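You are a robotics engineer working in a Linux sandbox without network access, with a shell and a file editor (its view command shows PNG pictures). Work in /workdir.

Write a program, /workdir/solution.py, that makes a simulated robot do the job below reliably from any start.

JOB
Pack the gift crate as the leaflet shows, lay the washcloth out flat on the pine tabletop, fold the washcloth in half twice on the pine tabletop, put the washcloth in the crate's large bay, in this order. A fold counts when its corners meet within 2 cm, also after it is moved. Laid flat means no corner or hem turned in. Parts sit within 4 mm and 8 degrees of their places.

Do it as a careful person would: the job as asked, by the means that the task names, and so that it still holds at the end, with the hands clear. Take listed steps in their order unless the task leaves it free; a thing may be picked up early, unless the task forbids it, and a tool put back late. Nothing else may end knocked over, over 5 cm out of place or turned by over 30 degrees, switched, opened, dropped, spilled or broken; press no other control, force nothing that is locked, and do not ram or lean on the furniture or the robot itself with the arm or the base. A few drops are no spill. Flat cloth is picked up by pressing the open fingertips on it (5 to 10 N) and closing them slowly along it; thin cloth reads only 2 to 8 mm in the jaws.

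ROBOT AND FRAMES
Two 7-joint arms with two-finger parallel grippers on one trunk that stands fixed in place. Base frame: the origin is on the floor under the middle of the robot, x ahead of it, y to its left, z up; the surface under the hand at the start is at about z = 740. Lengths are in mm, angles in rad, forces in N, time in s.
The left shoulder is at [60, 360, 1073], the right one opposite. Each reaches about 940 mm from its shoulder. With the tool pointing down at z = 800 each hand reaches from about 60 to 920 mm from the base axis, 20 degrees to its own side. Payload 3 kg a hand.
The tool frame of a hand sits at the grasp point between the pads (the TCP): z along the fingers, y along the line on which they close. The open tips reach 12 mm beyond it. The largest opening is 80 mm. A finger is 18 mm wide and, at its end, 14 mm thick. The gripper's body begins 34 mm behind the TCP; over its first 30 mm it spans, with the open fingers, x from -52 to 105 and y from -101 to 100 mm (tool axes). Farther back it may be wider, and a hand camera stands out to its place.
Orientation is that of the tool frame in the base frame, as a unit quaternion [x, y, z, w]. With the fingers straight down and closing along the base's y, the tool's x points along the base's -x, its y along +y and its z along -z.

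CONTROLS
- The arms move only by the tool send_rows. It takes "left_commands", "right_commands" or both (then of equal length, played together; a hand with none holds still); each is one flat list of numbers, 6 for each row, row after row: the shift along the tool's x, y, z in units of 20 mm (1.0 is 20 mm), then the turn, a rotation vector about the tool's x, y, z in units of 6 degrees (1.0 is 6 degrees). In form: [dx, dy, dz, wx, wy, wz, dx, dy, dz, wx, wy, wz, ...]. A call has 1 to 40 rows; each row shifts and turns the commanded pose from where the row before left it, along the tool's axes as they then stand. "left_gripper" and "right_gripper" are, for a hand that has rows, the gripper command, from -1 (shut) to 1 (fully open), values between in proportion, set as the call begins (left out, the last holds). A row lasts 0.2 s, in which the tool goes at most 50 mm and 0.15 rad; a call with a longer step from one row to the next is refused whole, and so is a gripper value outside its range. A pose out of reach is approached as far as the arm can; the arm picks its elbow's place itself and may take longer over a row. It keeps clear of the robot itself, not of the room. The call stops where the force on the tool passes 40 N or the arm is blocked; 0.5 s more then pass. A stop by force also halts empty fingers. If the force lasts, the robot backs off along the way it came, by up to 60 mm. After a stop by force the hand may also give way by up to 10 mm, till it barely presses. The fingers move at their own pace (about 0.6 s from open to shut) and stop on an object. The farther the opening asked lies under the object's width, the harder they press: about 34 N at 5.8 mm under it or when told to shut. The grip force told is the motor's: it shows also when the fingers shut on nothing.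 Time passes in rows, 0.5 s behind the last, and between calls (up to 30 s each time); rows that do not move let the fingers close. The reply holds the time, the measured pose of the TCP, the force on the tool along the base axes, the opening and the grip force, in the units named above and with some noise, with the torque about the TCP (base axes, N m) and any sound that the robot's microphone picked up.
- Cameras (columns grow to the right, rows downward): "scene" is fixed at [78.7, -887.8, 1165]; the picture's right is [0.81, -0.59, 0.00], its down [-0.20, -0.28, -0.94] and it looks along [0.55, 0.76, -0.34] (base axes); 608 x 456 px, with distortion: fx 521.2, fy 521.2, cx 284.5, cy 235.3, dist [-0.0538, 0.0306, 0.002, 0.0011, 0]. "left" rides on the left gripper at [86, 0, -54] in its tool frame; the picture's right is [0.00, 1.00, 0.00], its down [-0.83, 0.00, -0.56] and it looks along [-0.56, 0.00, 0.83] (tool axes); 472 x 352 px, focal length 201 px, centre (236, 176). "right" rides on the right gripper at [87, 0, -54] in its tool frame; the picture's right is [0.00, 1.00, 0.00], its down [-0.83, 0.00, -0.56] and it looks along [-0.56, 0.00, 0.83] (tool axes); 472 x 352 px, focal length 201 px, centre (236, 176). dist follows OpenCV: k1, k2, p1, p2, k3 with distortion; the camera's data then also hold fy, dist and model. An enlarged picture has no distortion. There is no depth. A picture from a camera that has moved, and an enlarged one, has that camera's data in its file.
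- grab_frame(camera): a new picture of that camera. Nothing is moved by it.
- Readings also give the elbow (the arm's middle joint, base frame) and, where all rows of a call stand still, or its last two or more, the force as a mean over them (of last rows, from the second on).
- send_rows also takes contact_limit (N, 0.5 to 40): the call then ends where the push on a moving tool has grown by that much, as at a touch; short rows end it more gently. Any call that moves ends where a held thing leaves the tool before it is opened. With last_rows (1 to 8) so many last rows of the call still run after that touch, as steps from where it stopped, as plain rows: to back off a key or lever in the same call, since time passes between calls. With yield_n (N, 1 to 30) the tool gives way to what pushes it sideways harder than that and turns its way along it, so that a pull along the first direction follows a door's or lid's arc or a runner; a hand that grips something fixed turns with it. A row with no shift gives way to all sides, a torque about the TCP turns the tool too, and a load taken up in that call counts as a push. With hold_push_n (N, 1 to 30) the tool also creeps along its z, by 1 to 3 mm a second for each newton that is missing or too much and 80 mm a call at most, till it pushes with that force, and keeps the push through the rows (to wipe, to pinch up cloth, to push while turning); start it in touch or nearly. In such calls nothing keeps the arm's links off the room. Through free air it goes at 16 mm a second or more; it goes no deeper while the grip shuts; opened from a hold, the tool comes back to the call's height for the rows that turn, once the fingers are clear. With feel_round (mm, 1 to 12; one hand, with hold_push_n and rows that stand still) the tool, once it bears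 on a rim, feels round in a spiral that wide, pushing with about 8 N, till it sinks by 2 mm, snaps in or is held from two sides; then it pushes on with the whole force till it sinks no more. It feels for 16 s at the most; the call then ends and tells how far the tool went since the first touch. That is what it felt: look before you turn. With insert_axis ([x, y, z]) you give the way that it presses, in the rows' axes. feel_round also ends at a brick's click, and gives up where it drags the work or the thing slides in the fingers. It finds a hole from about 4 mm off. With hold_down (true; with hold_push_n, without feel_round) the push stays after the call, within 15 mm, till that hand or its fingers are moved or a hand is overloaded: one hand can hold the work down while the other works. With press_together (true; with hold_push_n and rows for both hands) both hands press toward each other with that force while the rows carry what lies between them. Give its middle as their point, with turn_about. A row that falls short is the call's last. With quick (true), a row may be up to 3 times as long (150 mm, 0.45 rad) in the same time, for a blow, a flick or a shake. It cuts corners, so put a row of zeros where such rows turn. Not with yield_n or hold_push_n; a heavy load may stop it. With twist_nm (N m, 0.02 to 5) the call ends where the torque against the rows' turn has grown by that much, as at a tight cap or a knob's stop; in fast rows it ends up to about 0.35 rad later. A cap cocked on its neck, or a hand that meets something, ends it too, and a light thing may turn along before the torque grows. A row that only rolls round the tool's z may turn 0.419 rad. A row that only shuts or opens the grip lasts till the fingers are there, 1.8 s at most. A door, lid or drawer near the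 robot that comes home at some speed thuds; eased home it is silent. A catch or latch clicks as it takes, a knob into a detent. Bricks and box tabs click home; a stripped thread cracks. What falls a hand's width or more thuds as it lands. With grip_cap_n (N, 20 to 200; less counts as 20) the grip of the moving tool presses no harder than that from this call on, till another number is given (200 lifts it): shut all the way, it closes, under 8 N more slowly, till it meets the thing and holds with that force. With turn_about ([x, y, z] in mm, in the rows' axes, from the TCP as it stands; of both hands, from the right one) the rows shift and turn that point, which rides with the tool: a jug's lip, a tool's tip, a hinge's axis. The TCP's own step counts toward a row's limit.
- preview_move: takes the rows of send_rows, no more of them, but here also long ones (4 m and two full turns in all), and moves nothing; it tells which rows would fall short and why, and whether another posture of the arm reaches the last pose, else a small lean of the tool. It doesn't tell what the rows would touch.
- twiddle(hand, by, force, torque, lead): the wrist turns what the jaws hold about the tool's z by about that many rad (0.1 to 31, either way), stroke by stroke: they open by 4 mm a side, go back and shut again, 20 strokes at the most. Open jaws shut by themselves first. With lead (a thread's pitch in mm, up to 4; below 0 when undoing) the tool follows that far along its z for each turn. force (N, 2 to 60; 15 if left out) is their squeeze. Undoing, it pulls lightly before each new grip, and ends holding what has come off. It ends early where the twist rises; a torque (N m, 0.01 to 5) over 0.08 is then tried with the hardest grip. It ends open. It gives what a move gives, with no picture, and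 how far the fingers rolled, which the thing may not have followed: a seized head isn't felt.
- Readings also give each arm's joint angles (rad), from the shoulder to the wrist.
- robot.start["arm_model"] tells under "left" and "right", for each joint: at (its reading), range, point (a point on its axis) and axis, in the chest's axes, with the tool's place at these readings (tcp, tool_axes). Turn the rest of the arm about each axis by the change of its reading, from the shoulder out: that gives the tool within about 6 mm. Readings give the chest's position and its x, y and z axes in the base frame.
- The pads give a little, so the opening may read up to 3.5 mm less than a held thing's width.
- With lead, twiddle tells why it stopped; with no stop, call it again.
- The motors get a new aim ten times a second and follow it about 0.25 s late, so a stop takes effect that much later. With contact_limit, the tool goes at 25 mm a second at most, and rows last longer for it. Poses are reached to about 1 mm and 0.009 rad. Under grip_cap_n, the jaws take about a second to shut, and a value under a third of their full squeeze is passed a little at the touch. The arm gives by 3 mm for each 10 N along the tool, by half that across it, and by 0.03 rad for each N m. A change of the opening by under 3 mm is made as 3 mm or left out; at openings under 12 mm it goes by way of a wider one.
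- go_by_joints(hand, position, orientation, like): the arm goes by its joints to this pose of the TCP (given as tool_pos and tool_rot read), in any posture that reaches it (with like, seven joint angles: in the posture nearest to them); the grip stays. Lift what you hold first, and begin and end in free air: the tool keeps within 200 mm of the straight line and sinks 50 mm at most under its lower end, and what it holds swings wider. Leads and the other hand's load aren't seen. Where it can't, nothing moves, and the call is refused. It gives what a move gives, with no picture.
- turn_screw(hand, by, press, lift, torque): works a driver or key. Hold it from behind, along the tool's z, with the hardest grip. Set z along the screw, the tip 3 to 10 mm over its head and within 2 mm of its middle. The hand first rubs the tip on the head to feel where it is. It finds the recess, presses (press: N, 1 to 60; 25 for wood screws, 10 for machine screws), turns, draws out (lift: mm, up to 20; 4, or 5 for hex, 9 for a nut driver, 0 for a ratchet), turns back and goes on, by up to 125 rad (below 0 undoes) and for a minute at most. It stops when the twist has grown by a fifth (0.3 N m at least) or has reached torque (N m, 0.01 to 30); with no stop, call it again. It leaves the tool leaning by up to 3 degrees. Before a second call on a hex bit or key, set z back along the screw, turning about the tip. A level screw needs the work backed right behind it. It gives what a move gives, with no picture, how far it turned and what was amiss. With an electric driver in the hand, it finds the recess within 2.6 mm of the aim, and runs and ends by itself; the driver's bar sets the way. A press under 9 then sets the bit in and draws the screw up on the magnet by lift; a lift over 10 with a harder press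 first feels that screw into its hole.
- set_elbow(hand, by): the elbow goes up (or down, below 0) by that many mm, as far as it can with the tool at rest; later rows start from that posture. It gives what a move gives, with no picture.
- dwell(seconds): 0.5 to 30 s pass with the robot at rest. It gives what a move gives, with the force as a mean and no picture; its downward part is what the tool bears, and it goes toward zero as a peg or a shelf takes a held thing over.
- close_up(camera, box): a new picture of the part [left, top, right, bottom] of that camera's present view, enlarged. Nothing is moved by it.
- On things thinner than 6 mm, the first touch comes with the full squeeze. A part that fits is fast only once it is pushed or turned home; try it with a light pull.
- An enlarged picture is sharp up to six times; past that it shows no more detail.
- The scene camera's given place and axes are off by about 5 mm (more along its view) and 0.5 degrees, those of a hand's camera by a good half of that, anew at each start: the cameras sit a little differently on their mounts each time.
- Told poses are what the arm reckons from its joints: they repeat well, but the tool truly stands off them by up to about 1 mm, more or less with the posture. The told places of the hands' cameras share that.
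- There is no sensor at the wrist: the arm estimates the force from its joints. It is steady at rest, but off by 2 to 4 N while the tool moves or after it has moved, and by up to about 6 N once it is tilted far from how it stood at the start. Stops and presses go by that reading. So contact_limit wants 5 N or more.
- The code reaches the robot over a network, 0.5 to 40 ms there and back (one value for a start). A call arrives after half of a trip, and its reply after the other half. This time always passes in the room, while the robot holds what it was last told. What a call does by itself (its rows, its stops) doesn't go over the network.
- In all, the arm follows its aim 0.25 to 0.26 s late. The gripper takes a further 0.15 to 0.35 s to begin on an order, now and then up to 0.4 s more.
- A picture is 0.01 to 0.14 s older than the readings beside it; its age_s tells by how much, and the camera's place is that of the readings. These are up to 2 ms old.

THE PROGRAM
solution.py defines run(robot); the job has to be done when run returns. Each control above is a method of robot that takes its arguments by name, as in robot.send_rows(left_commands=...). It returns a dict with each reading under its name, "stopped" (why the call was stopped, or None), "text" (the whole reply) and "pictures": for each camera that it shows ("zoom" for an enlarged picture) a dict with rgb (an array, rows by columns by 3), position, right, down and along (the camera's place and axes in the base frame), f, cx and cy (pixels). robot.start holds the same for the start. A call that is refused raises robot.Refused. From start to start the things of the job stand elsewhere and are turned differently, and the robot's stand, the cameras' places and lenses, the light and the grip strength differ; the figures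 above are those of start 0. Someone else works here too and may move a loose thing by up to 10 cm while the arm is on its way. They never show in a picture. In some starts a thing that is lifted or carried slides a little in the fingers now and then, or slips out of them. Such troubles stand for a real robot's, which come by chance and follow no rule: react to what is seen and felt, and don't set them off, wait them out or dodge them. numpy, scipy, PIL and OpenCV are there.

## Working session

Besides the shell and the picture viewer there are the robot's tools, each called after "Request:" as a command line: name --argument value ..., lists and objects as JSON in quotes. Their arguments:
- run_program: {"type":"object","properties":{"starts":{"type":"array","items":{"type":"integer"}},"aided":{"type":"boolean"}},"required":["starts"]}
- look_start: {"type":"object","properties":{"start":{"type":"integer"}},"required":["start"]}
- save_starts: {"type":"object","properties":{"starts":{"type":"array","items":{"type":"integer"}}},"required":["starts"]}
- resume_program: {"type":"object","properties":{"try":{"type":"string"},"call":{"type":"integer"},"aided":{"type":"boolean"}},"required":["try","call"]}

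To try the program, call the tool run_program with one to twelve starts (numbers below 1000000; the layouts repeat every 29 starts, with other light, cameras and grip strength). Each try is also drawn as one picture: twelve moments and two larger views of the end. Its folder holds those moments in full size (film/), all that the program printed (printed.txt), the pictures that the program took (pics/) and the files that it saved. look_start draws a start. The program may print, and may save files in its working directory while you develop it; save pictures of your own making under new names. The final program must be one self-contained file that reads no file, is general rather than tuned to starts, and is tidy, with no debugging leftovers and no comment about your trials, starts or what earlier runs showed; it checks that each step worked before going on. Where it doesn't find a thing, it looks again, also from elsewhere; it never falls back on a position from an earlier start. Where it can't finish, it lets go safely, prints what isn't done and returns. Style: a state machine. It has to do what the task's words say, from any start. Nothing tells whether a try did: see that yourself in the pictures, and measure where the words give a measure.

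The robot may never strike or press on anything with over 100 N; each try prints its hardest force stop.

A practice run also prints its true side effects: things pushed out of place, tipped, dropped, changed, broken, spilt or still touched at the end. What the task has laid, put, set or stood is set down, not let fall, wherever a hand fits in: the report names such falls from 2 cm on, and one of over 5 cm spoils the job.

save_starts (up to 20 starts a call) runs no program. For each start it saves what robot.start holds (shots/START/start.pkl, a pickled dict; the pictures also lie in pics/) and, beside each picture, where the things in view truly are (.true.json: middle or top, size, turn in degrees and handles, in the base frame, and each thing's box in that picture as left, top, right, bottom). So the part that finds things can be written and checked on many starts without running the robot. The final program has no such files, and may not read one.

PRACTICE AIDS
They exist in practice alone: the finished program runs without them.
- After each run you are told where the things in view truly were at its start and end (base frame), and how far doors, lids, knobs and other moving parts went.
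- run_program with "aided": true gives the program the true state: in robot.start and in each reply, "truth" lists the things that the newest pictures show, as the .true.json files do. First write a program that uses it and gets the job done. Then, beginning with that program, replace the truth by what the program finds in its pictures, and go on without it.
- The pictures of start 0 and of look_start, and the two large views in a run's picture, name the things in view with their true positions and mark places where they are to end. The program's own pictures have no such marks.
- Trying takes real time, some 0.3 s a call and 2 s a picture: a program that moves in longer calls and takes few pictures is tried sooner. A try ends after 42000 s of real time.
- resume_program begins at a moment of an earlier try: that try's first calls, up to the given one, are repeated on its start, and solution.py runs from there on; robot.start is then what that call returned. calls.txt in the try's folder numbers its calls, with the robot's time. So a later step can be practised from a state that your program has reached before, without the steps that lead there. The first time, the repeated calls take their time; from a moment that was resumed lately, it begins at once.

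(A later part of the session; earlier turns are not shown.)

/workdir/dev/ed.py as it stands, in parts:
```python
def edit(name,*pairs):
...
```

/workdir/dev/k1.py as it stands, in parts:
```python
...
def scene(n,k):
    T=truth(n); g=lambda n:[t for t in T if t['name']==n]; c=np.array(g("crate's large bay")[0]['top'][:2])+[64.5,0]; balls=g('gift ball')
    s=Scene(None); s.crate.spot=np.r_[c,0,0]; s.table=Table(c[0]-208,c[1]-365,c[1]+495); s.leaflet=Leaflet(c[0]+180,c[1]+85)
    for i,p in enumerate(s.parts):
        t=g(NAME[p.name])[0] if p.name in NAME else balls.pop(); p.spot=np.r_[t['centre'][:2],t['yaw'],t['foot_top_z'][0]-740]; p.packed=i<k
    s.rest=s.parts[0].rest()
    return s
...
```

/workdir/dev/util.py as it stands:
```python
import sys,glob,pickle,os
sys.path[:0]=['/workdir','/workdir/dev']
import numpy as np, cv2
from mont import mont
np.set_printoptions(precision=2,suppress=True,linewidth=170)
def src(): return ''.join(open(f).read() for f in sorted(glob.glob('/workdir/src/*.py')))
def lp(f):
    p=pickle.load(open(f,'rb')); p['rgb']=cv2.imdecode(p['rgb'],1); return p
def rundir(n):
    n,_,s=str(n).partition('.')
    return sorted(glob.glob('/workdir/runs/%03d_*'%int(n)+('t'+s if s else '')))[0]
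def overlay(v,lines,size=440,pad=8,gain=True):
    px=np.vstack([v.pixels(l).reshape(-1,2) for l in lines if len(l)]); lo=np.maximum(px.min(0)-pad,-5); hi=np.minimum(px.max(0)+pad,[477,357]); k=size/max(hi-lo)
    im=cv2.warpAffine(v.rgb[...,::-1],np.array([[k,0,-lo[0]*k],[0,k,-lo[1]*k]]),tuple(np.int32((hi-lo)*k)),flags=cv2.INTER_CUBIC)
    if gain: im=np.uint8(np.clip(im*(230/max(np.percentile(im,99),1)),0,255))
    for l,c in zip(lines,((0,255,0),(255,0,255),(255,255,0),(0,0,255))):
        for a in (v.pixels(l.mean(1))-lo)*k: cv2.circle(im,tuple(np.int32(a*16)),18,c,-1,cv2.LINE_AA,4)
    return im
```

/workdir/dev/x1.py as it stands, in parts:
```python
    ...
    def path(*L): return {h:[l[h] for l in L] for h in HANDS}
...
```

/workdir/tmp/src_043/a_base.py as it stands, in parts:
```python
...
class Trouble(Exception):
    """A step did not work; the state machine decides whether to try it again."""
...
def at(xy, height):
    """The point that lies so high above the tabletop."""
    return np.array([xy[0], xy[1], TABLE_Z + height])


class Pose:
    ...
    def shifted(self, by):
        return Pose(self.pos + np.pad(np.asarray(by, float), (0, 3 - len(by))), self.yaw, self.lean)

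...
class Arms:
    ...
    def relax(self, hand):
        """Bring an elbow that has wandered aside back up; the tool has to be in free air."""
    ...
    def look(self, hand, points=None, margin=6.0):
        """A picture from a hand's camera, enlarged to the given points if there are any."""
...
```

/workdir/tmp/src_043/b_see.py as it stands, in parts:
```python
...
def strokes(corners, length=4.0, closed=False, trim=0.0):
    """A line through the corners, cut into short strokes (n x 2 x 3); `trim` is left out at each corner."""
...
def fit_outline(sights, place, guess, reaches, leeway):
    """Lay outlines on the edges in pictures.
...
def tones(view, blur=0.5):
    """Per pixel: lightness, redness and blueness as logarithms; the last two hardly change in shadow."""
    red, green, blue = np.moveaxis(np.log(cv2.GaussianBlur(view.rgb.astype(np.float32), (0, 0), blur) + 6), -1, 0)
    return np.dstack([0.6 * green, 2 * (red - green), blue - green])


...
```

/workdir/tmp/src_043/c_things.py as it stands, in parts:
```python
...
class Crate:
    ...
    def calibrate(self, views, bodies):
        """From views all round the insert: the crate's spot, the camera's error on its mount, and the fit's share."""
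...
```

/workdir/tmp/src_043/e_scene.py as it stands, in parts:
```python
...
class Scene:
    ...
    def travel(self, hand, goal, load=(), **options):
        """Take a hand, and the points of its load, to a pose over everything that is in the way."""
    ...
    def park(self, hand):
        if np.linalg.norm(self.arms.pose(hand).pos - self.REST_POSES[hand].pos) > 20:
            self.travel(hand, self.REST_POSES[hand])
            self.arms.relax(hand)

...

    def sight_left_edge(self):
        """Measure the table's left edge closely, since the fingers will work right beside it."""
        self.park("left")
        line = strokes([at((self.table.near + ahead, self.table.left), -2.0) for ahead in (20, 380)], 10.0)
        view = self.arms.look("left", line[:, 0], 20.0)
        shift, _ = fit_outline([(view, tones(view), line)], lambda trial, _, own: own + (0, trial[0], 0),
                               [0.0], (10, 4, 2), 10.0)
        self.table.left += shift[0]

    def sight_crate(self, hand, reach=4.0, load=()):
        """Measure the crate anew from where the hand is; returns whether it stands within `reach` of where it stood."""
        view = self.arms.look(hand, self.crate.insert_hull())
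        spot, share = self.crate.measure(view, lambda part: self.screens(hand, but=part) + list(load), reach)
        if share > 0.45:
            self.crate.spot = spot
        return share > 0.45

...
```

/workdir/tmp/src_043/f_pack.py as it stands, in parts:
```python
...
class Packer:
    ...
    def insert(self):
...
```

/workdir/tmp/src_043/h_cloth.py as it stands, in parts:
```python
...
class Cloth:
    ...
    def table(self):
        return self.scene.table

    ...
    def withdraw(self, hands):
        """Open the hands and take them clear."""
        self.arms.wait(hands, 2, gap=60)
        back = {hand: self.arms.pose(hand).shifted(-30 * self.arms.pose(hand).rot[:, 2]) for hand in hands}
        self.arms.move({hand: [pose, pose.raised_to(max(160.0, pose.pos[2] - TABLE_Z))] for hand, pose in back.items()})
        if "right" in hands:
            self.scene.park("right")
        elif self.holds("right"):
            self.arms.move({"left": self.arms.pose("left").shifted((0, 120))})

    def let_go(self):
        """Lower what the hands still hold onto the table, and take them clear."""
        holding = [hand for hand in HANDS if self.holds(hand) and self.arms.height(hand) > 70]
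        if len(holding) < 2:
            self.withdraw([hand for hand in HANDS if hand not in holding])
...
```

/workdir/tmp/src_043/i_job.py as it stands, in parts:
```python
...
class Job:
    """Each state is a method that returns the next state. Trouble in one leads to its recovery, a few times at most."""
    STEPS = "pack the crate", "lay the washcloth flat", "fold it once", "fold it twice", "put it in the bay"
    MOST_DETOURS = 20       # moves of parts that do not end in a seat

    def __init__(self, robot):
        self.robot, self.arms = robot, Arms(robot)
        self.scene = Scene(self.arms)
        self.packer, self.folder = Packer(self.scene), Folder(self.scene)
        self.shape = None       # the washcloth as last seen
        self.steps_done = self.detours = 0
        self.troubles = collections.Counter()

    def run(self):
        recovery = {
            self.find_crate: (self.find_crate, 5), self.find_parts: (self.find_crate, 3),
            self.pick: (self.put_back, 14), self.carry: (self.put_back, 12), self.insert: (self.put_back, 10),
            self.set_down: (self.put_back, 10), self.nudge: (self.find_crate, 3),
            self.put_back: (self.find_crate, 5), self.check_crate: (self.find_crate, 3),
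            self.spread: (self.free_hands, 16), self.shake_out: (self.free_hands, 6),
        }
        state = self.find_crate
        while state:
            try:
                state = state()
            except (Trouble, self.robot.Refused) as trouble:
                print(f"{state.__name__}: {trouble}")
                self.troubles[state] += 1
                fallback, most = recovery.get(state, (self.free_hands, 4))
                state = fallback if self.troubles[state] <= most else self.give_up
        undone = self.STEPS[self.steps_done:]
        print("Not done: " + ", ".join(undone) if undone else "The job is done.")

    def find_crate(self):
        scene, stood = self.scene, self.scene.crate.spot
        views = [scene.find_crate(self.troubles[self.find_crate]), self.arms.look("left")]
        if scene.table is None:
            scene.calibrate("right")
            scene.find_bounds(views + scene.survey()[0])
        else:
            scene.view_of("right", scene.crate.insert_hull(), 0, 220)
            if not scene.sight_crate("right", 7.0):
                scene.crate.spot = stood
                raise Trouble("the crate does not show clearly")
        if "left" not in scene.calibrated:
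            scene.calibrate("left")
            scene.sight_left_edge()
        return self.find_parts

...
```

```bash
cd /workdir && cat > tmp/ed45.py <<'E'
import sys; sys.path.insert(0,'dev')
from ed import edit
edit('e',('    def sight_left_edge(self):','    def sight_crate','''    def sight_left_edge(self, aside):
        """Measure the table's left edge closely, since the fingers will work right beside it."""
        self.travel("left", self.REST_POSES["left"].shifted(aside), gap=80, rest=1)
        self.arms.relax("left")
        line = strokes([at((self.table.near + ahead, self.table.left), -2.0) for ahead in (20, 380)], 10.0)
        view = self.arms.look("left", line[:, 0], 20.0)
        shift, share = fit_outline([(view, tones(view), line)], lambda trial, _, own: own + (0, trial[0], 0),
                                   [0.0], (30, 10, 4, 2), 30.0)
        if share < 0.55:
            raise Trouble("the table's left edge does not show")
        self.table.left += shift[0]

'''))
edit('i',('''            scene.calibrate("left")
            scene.sight_left_edge()
''','''            scene.calibrate("left")
'''),('''        self.scene.park("right")
        return self.spread

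''','''        self.scene.park("right")
        return self.find_edge

    def find_edge(self):
        self.scene.sight_left_edge(self.EDGE_LOOKOUTS[self.troubles[self.find_edge]])
        return self.spread

'''),('''    MOST_DETOURS = 20       # moves of parts that do not end in a seat
''','''    MOST_DETOURS = 20       # moves of parts that do not end in a seat
    EDGE_LOOKOUTS = (0, 0), (80, 90), (40, -70), (140, 20)      # from the left hand's place of rest
'''),('''            self.spread: (self.free_hands, 16), self.shake_out: (self.free_hands, 6),
''','''            self.find_edge: (self.find_edge, len(self.EDGE_LOOKOUTS) - 1),
            self.spread: (self.free_hands, 16), self.shake_out: (self.free_hands, 6),
'''))
E
python3 tmp/ed45.py && grep -n "sight_left_edge\|check_crate" dev/*.py | grep -v "^dev/le" | head; cat build.sh; cat dev/dry.py | head -50; cat src/f_pack.py
```

```text
dev/dry.py:51:_e=Scene.sight_left_edge
dev/dry.py:53:Scene.sight_left_edge=se
dev/h10.py:14:    d=f'runs/019_start{s}'; mount,white=cals(d)['right']; L=open(d+'/printed.txt').read(); L=L[L.index('check_crate:'):]
dev/h7.py:21:        if l.startswith('check_crate'): break
dev/hook.py:36:_wrap(Scene,'sight_left_edge',lambda s,r,*a:print('BOUNDS',np.array(list(vars(s.table).values())+list(vars(s.leaflet).values()))))
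dev/v2.py:2:    f=J.check_crate
dev/v2.py:3:    def check_crate():
dev/v2.py:5:    J.check_crate=check_crate
#!/bin/bash
# dev build: build.sh [variant file]; final: build.sh final
cd /workdir
if [ "$1" = final ]; then cat src/*.py > solution.py; else cat src/*.py dev/trace.py dev/hook.py $1 > solution.py; fi
python3 -c "import solution" && wc -l solution.py
# dry run with a kinematic stand-in and mocked perception
import sys; sys.path.insert(0,'dev')
from util import *
from tr import truth
import time
exec(src())
NAME={'divider':'crate divider','soap':'guest soap','lip balm':'lip balm','bottle':'bubble bath bottle'}
class R:
    class Refused(Exception): pass
    def __init__(s,n): s.start=pickle.load(open(f'shots/{n}/start.pkl','rb')); s.now=dict(s.start); s.poly=None; s.t=0; s.low=set()
    def send_rows(s,**k):
        n=dict(s.now)
        for h in HANDS:
            if h+'_commands' in k:
                q=J.arms.pose(h); p=q.pos; r=Rotation.from_matrix(q.rot); rows=np.reshape(k[h+'_commands'],(-1,6))
                for row in rows:
                    p=p+r.apply(row[:3]*20); r=r*Rotation.from_rotvec(np.radians(row[3:]*6)); q=Pose.from_matrix(p,r.as_matrix(),q.yaw)
                if reach_left(h,q)<-8: s.low.add('%s%s l%s %d'%(h[0],np.int32(p),np.int32(q.lean),reach_left(h,q)))
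                n[h+'_tool_pos']=p.tolist(); n[h+'_tool_rot']=r.as_quat().tolist(); n[h+'_joint angles']=[0,0,.45,0,0,0]+[np.radians(q.yaw-bearing(p-SHOULDER[h]))*(1 if h=='left' else -1)]
                g=k.get(h+'_gripper')
                if g is not None: n[h+'_finger_gap']=(g+1)*40 if 'grip_cap_n' not in k else (J.packer.move.width if J.packer.next_part() else 10)
        s.t+=len(rows)*.2+.5; n['stopped']=None; n['text']=''; s.now=n; return n
    def grab_frame(s,camera,box=None):
        v=J.arms.camera_at(camera,J.arms.pose(camera)); im=np.full((352,472,3),(200,160,100),np.uint8); c=v.centre+.5; f=v.f
        if box: z=min(472/(box[2]-box[0]),352/(box[3]-box[1])); f*=z; c=(c-np.add(box[:2],box[2:])/2)*z+[236,176]
        p=dict(rgb=im,f=f,cx=c[0],cy=c[1],position=v.told_pos,**dict(zip(('right','down','along'),v.told_axes.T)))
        if s.poly is not None: cv2.fillPoly(im,[np.int32(np.clip(View(p).pixels([at(q,3) for q in s.poly]),-1e4,1e4)*16)],(130,100,170),cv2.LINE_AA,4)
        return {'pictures':{camera:p,'zoom':p}}
    close_up=grab_frame
def after(cls,name,fn):
    f=getattr(cls,name)
    def g(s,*a,**k): r=f(s,*a,**k); fn(s,*a,**k); return r
    setattr(cls,name,g)
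def setp(c,h): rb.poly=rectangle(c,h,0)[:,:2]
midp=lambda s:(s.arms.pose('left').pos+s.arms.pose('right').pos)[:2]/2
f0=Folder.release
def rel(s,*a):
    flat=J.steps_done<2; setp(midp(s)-[125 if flat else 65,0],(148 if flat else 74,148)); f0(s,*a)
Folder.release=rel
def sl(s,a,b,yaw=0,turn=0,gap=80,height=0,**k):
    if gap<10 and len(rb.poly)>4: rb.poly[0]=np.array(b)+26*heading(-115); rb.poly=rb.poly[[0,3,4]]
    else: rb.poly=(rb.poly-a)@about_z(turn)[:2,:2].T+b
after(Cloth,'slide',sl)
after(Folder,'fold_twice',lambda s,*a:setp(rb.poly.mean(0)-[0,74],(74,74)))
after(Folder,'stow',lambda s,*a:setp(c-[64.5,0],(74,74)))
Crate.find=lambda s,*a:np.r_[c,0,0]; Crate.measure=lambda s,*a:(np.r_[c,0,0],1); Crate.calibrate=lambda s,*a:(np.r_[c,0,0],np.zeros(6),1)
Part.find=lambda s,*a,**k:(1.2,SP[s.name]); Part.measure=lambda s,v,spot,*a:(spot,1); Part.shows_at=lambda *a:1; Divider.end_offset=lambda *a:np.zeros(2)
_l=Packer.lower; Packer.lower=lambda s,p:_l(s,p.shifted(UP*6))
def fb(s,v): s.table=Table(c[0]-208,c[1]-365,c[1]+495); s.leaflet=Leaflet(c[0]+180,c[1]+85)
Scene.find_bounds=fb; after(Scene,'calibrate',lambda s,h:s.white.__setitem__(h,np.zeros(3)))


# ---------------------------------------------------------------- packing the crate

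class Packer:
    """The steps that bring one part after another to its seat."""
    GRIP_N, SQUEEZE = 30, 6.5       # jaws told to shut all the way would shoot a slipping ball off
    SEARCH = [np.zeros(2)] * 2 + [radius * heading(angle) for radius, step in ((1.3, 90), (2.5, 45))
                                  for angle in range(0, 360, step)]
    WIGGLE = 3.2                    # how far an end of the divider may be off its slot

    def __init__(self, scene):
        self.scene, self.arms, self.crate = scene, scene.arms, scene.crate
        self.move = self.hold = None
        self.first_gap = 0.0    # of the jaws, as they took the part
        self.doubted = None     # the part for whose sake the crate was last looked for anew

    def next_part(self):
        return next((part for part in self.scene.parts if not part.packed), None)

    def ways(self, part):
        """Kinds of transfer that bring the part nearer to its seat, from the most direct to the most roundabout."""
        scene, posture = self.scene, part.posture
        bodies = scene.bodies(but=part)
        if posture is part:
            spots = [spot for spot in scene.free_spots(part, True, 1) if np.linalg.norm((spot - part.spot)[:2]) > 15]
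            direct = Transfer.level(part, [self.crate.spot_of(part.seat)], bodies, final=True)
            aside = Transfer.level(part, spots or scene.free_spots(part, False, 2), bodies)
            yield from (aside, direct) if part.may_lean(part.spot) else (direct, aside)
        else:
            free = scene.free_spots(part)
            yield Transfer.righting(posture, part.spot, free, bodies)
            if part.reversible:
                part.spot = part.spot + (0, 0, 180, 0)
                yield Transfer.righting(posture, part.spot, free, bodies)
            tilt = 90.0 * (posture.tilt > 100)
            if tilt:
                yield Transfer.righting(posture, part.spot, free[:3], bodies, tilt)
            turned = (spot + (0, 0, yaw, 0) for spot in free for yaw in (90, 270, 0, 180))
            handy = (spot for spot in turned if any(Transfer.righting(posture, spot, [spot], bodies, tilt)))
            yield Transfer.level(posture, list(itertools.islice(handy, 4)), bodies)
        if any(grips_at(hand, posture, part.spot, scene.fixtures()) for hand in HANDS):
            for neighbour in sorted(scene.loose(but=part),
                                    key=lambda thing: np.linalg.norm((thing.spot - part.spot)[:2])):
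                if neighbour.spot[3] == 0:
                    yield Transfer.level(neighbour.posture, scene.free_spots(neighbour, True)[-3:],
                                         scene.bodies(but=neighbour))

    def plan(self):
        """Choose the next transfer, if there is one."""
        choices = (min(ways, key=lambda way: way.cost, default=None) for ways in self.ways(self.next_part()))
        self.move = next(filter(None, choices), None)
        return self.move

    def nudge(self):
        """Press the shut fingers on the next part and draw it out of a place where no grip fits."""
        part, scene = self.next_part(), self.scene
        hand, bodies = scene.nearer_hand(part.spot), scene.bodies(but=part)
        top, skin = placed(UP * part.posture.height, part.spot), Gripper.skin(0)
        hull = placed(part.posture.hull() * (1, 1, 0) + UP * 14, part.spot)
        walls = [body for body in bodies if body.distance(at(part.spot, part.spot[3])) > 1]
        way = max((np.r_[30 * heading(angle), 0.0] for angle in range(0, 360, 15)),
                  key=lambda way: clearance(hull + way, walls).min() - 99 * (~scene.table.holds(hull + 2 * way)).any())
        poses = [leaned_to_reach(hand, Pose(top + UP * TIP - way / 4, yaw, heading(yaw) * pitch))
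                 for yaw in allowed_yaws(hand, top, bearing(way), 30) for pitch in (0, -20)]

        def room(pose):
            return min(clearance(pose.shifted(way * share).place(skin), bodies).min() for share in (0, 0.5, 1))

        def merit(pose):
            return min(room(pose), 3) + abs(pose.rot[:, 1] @ unit(way)) - np.linalg.norm(pose.lean) / 20

        press = max(poses, key=merit)
        if room(press) < 0.5:
            raise Trouble(f"no finger fits to the {part.name}")
        scene.park(other(hand))
        scene.travel(hand, press.shifted(UP * 20), gap=0)
        part.upset = True
        if self.arms.move({hand: press.shifted(UP * -10)}, step=3, contact_limit=6):
            press = self.arms.pose(hand).shifted(UP * -3.5)
            self.arms.move({hand: [press, press.shifted(way)]}, step=4)
        self.arms.move({hand: self.arms.pose(hand).shifted(UP * 50)}, step=15)

    def sight_part(self):
        """Measure the part anew from just above it."""
        part, hand = self.move.part, self.move.hand
        view = self.arms.look(hand, placed(part.hull(15.0), part.spot))
        spot, share = part.measure([view], part.spot, self.scene.screens(hand, but=part), (7.0, 4.0, 2.0, 1.2))
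        moved = np.linalg.norm(spot[:2] - part.spot[:2]) + abs(spot[2] - part.spot[2]) / 3
        palette = colours(view, self.scene.white[hand])
        if moved > 8 or share < 0.8 * part.sure_share or part.shows_at(view, palette, spot) < 0.25:
            raise Trouble(f"the {part.name} is not where it was")
        part.spot = spot

    def take_pose(self):
        move = self.move
        return grip_pose(move.part, move.part.spot, move.take.yaw + move.part.spot[2] - move.start[2], move.pitch)

    def pick(self):
        part, hand, arms = self.move.part, self.move.hand, self.arms
        self.scene.park(other(hand))
        above = self.take_pose().raised_to(part.spot[3] + part.height + 32)
        self.scene.travel(hand, above, gap=self.move.take_gap, rest=1)
        self.sight_part()
        if isinstance(part, Divider) and part.spot[3] == part.REST:
            self.scene.rest = part.rest()
        take = self.take_pose()
        if arms.move({hand: [take.raised_to(part.spot[3] + part.height + 20), take]}, step=5, contact_limit=9):
            raise Trouble(f"the fingers met something above the {part.name}")
        arms.shut(hand, self.move.width - self.SQUEEZE, self.GRIP_N)
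        self.first_gap = arms.gap(hand)
        self.hold = Hold(Hold.of(part.spot, take).rot, Hold.of(part.spot, arms.pose(hand)).pos * [1, 0, 1])
        self.check_grip()
        arms.move({hand: arms.pose(hand).shifted(UP * 22)}, step=11)
        self.check_grip(1.2)

    def holding(self):
        return self.hold is not None and -4.5 < self.arms.gap(self.move.hand) - self.move.width < 3.0

    def check_grip(self, give=np.inf):
        """Jaws that have closed by more than `give` since they took the part have it by their tips only."""
        if not self.holding() or self.first_gap - self.arms.gap(self.move.hand) > give:
            raise Trouble(f"the {self.move.part.name} is not firmly in the jaws")

    def held(self, points):
        """Points of the held part in the base frame."""
        return self.arms.pose(self.move.hand).place(self.hold.in_tool(points))

    def held_spot(self):
        foot, ahead = self.held([(0, 0, 0), (1, 0, 0)])
        return np.r_[foot[:2], bearing(ahead - foot), foot[2] - TABLE_Z]

    def pose_over(self, spot, height, like):
        """The pose near `like` that holds the part upright over the spot, with its foot at this height."""
        yaw = bearing((like.rot @ self.hold.rot)[:, 0])
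        if len(self.move.part.yaws) > 1:
            yaw += wrap(spot[2] - yaw, 180)
        return self.hold.pose_for(np.r_[spot[:2], yaw, height], like.yaw)

    def seat_pose(self, height, offset=(0.0, 0.0)):
        spot = self.crate.spot_of(self.move.part.seat + np.r_[offset, 0.0, 0.0])
        return self.pose_over(spot, height, self.move.leave)

    def carry_to(self, pose):
        part = self.move.part
        self.scene.travel(self.move.hand, pose, self.hold.in_tool(part.hull()), but=part, step=30, rest=1)
        self.check_grip()

    def carry(self):
        part, hand = self.move.part, self.move.hand
        self.carry_to(self.seat_pose(Crate.RIM + 16))
        self.check_grip(1.4)
        if not self.scene.sight_crate(hand, 5.0, part.solids(self.held_spot())) and part is not self.doubted:
            self.doubted = part
            raise Trouble("the crate does not show where it was")

    def lower(self, pose):
        """Feel down toward the pose; returns how high the part's foot then is."""
        self.arms.move({self.move.hand: pose}, step=3, contact_limit=8)
        return self.held_spot()[3]

    def slanted(self, height, rise, along, right, left):
        """The pose with the divider's right end this high, its left end `rise` higher, each so far off its slot."""
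        half, pose = self.move.part.half[0], self.seat_pose(height, (right, along))
        pivot = placed((self.move.part.seat[0] + right, along - half, height), self.crate.spot)
        turn = Rotation.from_rotvec(about_z(self.crate.spot[2]) @ (rise, 0, right - left) / (2 * half)).as_matrix()
        return Pose.from_matrix(pivot + turn @ (pose.pos - pivot), turn @ pose.rot, pose.yaw)

    def ease_in(self):
        """The slots leave the divider a millimetre: wiggle its right end in, move it to the wall, then the left end."""
        wiggle = itertools.cycle((self.WIGGLE, -self.WIGGLE))
        stops = [(height, 17, 3.0, next(wiggle), 0) for height in np.linspace(45, 33, 8)]
        stops += [(31, 17, along, next(wiggle), 0) for along in np.linspace(2.0, -3.0, 5)] + [(29, 17, -4.0, 0, 0)]
        stops += [(29, rise, -5.0, 0, next(wiggle)) for rise in np.linspace(16, 3, 8)]
        self.arms.move({self.move.hand: self.slanted(48, 17, 3.0, 0, 0)}, step=8)
        if self.arms.move({self.move.hand: [self.slanted(*stop) for stop in stops]}, step=1.3, contact_limit=14):
            raise Trouble("the divider has jammed")
        self.crate.spot = self.crate.spot_of(np.array([0.0, -4.5, 0.0, 0.0]))      # the wall gives way

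    def insert(self):
        part, hand, seat = self.move.part, self.move.hand, self.move.part.seat
        hover, offsets = Crate.INSERT + 12, self.SEARCH
        if isinstance(part, Divider):
            self.ease_in()
            hover, offsets = 26.0, self.SEARCH[:2]
        for attempt, offset in enumerate(offsets):
            self.arms.move({hand: self.seat_pose(hover, offset)}, step=8)
            depth = self.lower(self.seat_pose(seat[3] - 6, offset))
            self.check_grip()
            if not seat[3] - 4 < depth < Crate.INSERT + 11:
                break       # nothing is under it, or something other than the insert
            if depth < seat[3] + (8.5 if attempt else 2):       # it may have slid down in the jaws
                self.release(self.move.leave_gap)
                part.spot, part.packed = self.crate.spot_of(seat), True
                return
            hover = depth + 12
        raise Trouble(f"the {part.name} does not go in")

    def set_down(self):
        """Leave the part at a spot on its way."""
        part, leave = self.move.part, self.move.leave
        self.carry_to(leave.shifted(UP * 22))
        self.lower(leave.shifted(UP * -8))
        self.check_grip()
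        if self.arms.pose(self.move.hand).pos[2] > leave.pos[2] + 14:
            raise Trouble(f"something is under the {part.name}")
        self.release(self.move.leave_gap)
        part.spot, part.upright.upset = self.move.goal, part is not part.upright or part.may_lean(self.move.start)

    def release(self, gap):
        hand, top = self.move.hand, self.held(self.move.part.hull())[:, 2].max() - TABLE_Z
        self.arms.wait(hand, gap=max(gap, 13.0))
        self.hold = None
        self.arms.move({hand: self.arms.pose(hand).raised_to(top + 32)}, step=15)

    def put_back(self):
        """Stand what the hand still holds where it was taken from, and lift the hand clear."""
        if self.move is None:
            return
        part, hand = self.move.part, self.move.hand
        part.upright.upset = True
        try:
            if self.holding():
                self.carry_to(self.pose_over(part.spot, part.spot[3] + 30, self.move.take))
                self.lower(self.pose_over(part.spot, part.spot[3] - 8, self.move.take))
        finally:
            if self.hold is not None:
                if self.holding():
                    self.lower(self.arms.pose(hand).raised_to(part.grip_height - 4))
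                part.spot = np.r_[self.held_spot()[:3], part.spot[3]]
                self.release(self.move.width + Transfer.SEAT_PLAY)
            self.move = None

    def review_seats(self):
        """See that the packed parts stand in their pockets; one that does not counts as loose again."""
        scene, crate = self.scene, self.crate
        area = np.vstack([crate.insert_hull(), crate.insert_hull() + UP * 60])
        views = [scene.view_of("right", area, turn, 240) for turn in (170, 20)]
        scene.sight_crate("right", 7.0)
        palettes = [colours(view, scene.white["right"]) for view in views]
        for part in [part for part in scene.parts if part.packed and type(part) in Crate.POCKETS]:
            seat = crate.spot_of(part.seat)
            _, share = part.measure(views, seat, crate.contents(but=part) + crate.solids(), (3.0, 2.0, 1.2))
            if share < 0.3 or max(part.shows_at(view, palette, seat) for view, palette in zip(views, palettes)) < 0.4:
                part.packed, part.upset = False, True
```

```bash
cd /workdir && sed -n 50,70p dev/dry.py; ./build.sh final; awk 'length>120' solution.py | wc -l
```

```text
Scene.find_bounds=fb; after(Scene,'calibrate',lambda s,h:s.white.__setitem__(h,np.zeros(3)))
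_e=Scene.sight_left_edge
def se(s): _e(s); fb(s,0)
Scene.sight_left_edge=se
for n in map(int,sys.argv[1:]):
    T=truth(n); g=lambda n:[t for t in T if t['name']==n]; c=np.array(g("crate's large bay")[0]['top'][:2])+[64.5,0]; balls=g('gift ball'); SP={}
    for p in leaflet_parts():
        t=g(NAME[p.name])[0] if p.name in NAME else balls.pop(); SP[p.name]=np.r_[t['centre'][:2],t['yaw'],t['foot_top_z'][0]-740]
    rb=R(n); o=np.array(g('washcloth')[0]['own_corners'])[:,:2]; rb.poly=np.array([o[2],o[2]+[55,55],o[3]-[15,70],o[3],o[0]-[60,-20],o[1]])
    J=Job(rb); t0=time.process_time(); print(n,c+[92,65],end=' '); J.run(); print('   t%.0f cpu%.0f'%(rb.t,time.process_time()-t0),' | '.join(rb.low))
2340 solution.py
0
```

```bash
cd /workdir && sed -i 's/^def se(s): _e(s); fb(s,0)/def se(s,a):\n    with contextlib.suppress(Trouble): _e(s,a)\n    fb(s,0)/' dev/dry.py && timeout 500 python3 dev/dry.py 0 15 26; rm -rf tmp/src_045; cp -r src tmp/src_045; cp solution.py tmp/sol_045.py
```

```text
0 [648.5 -10. ] The job is done.
   t375 cpu11 l[506 -32 796] l[  0 -44] -12 | l[399 105 760] l[0 0] -9
15 [797.5 140. ] The job is done.
   t454 cpu18 
26 [798.5 -10. ] The job is done.
   t363 cpu11 
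```

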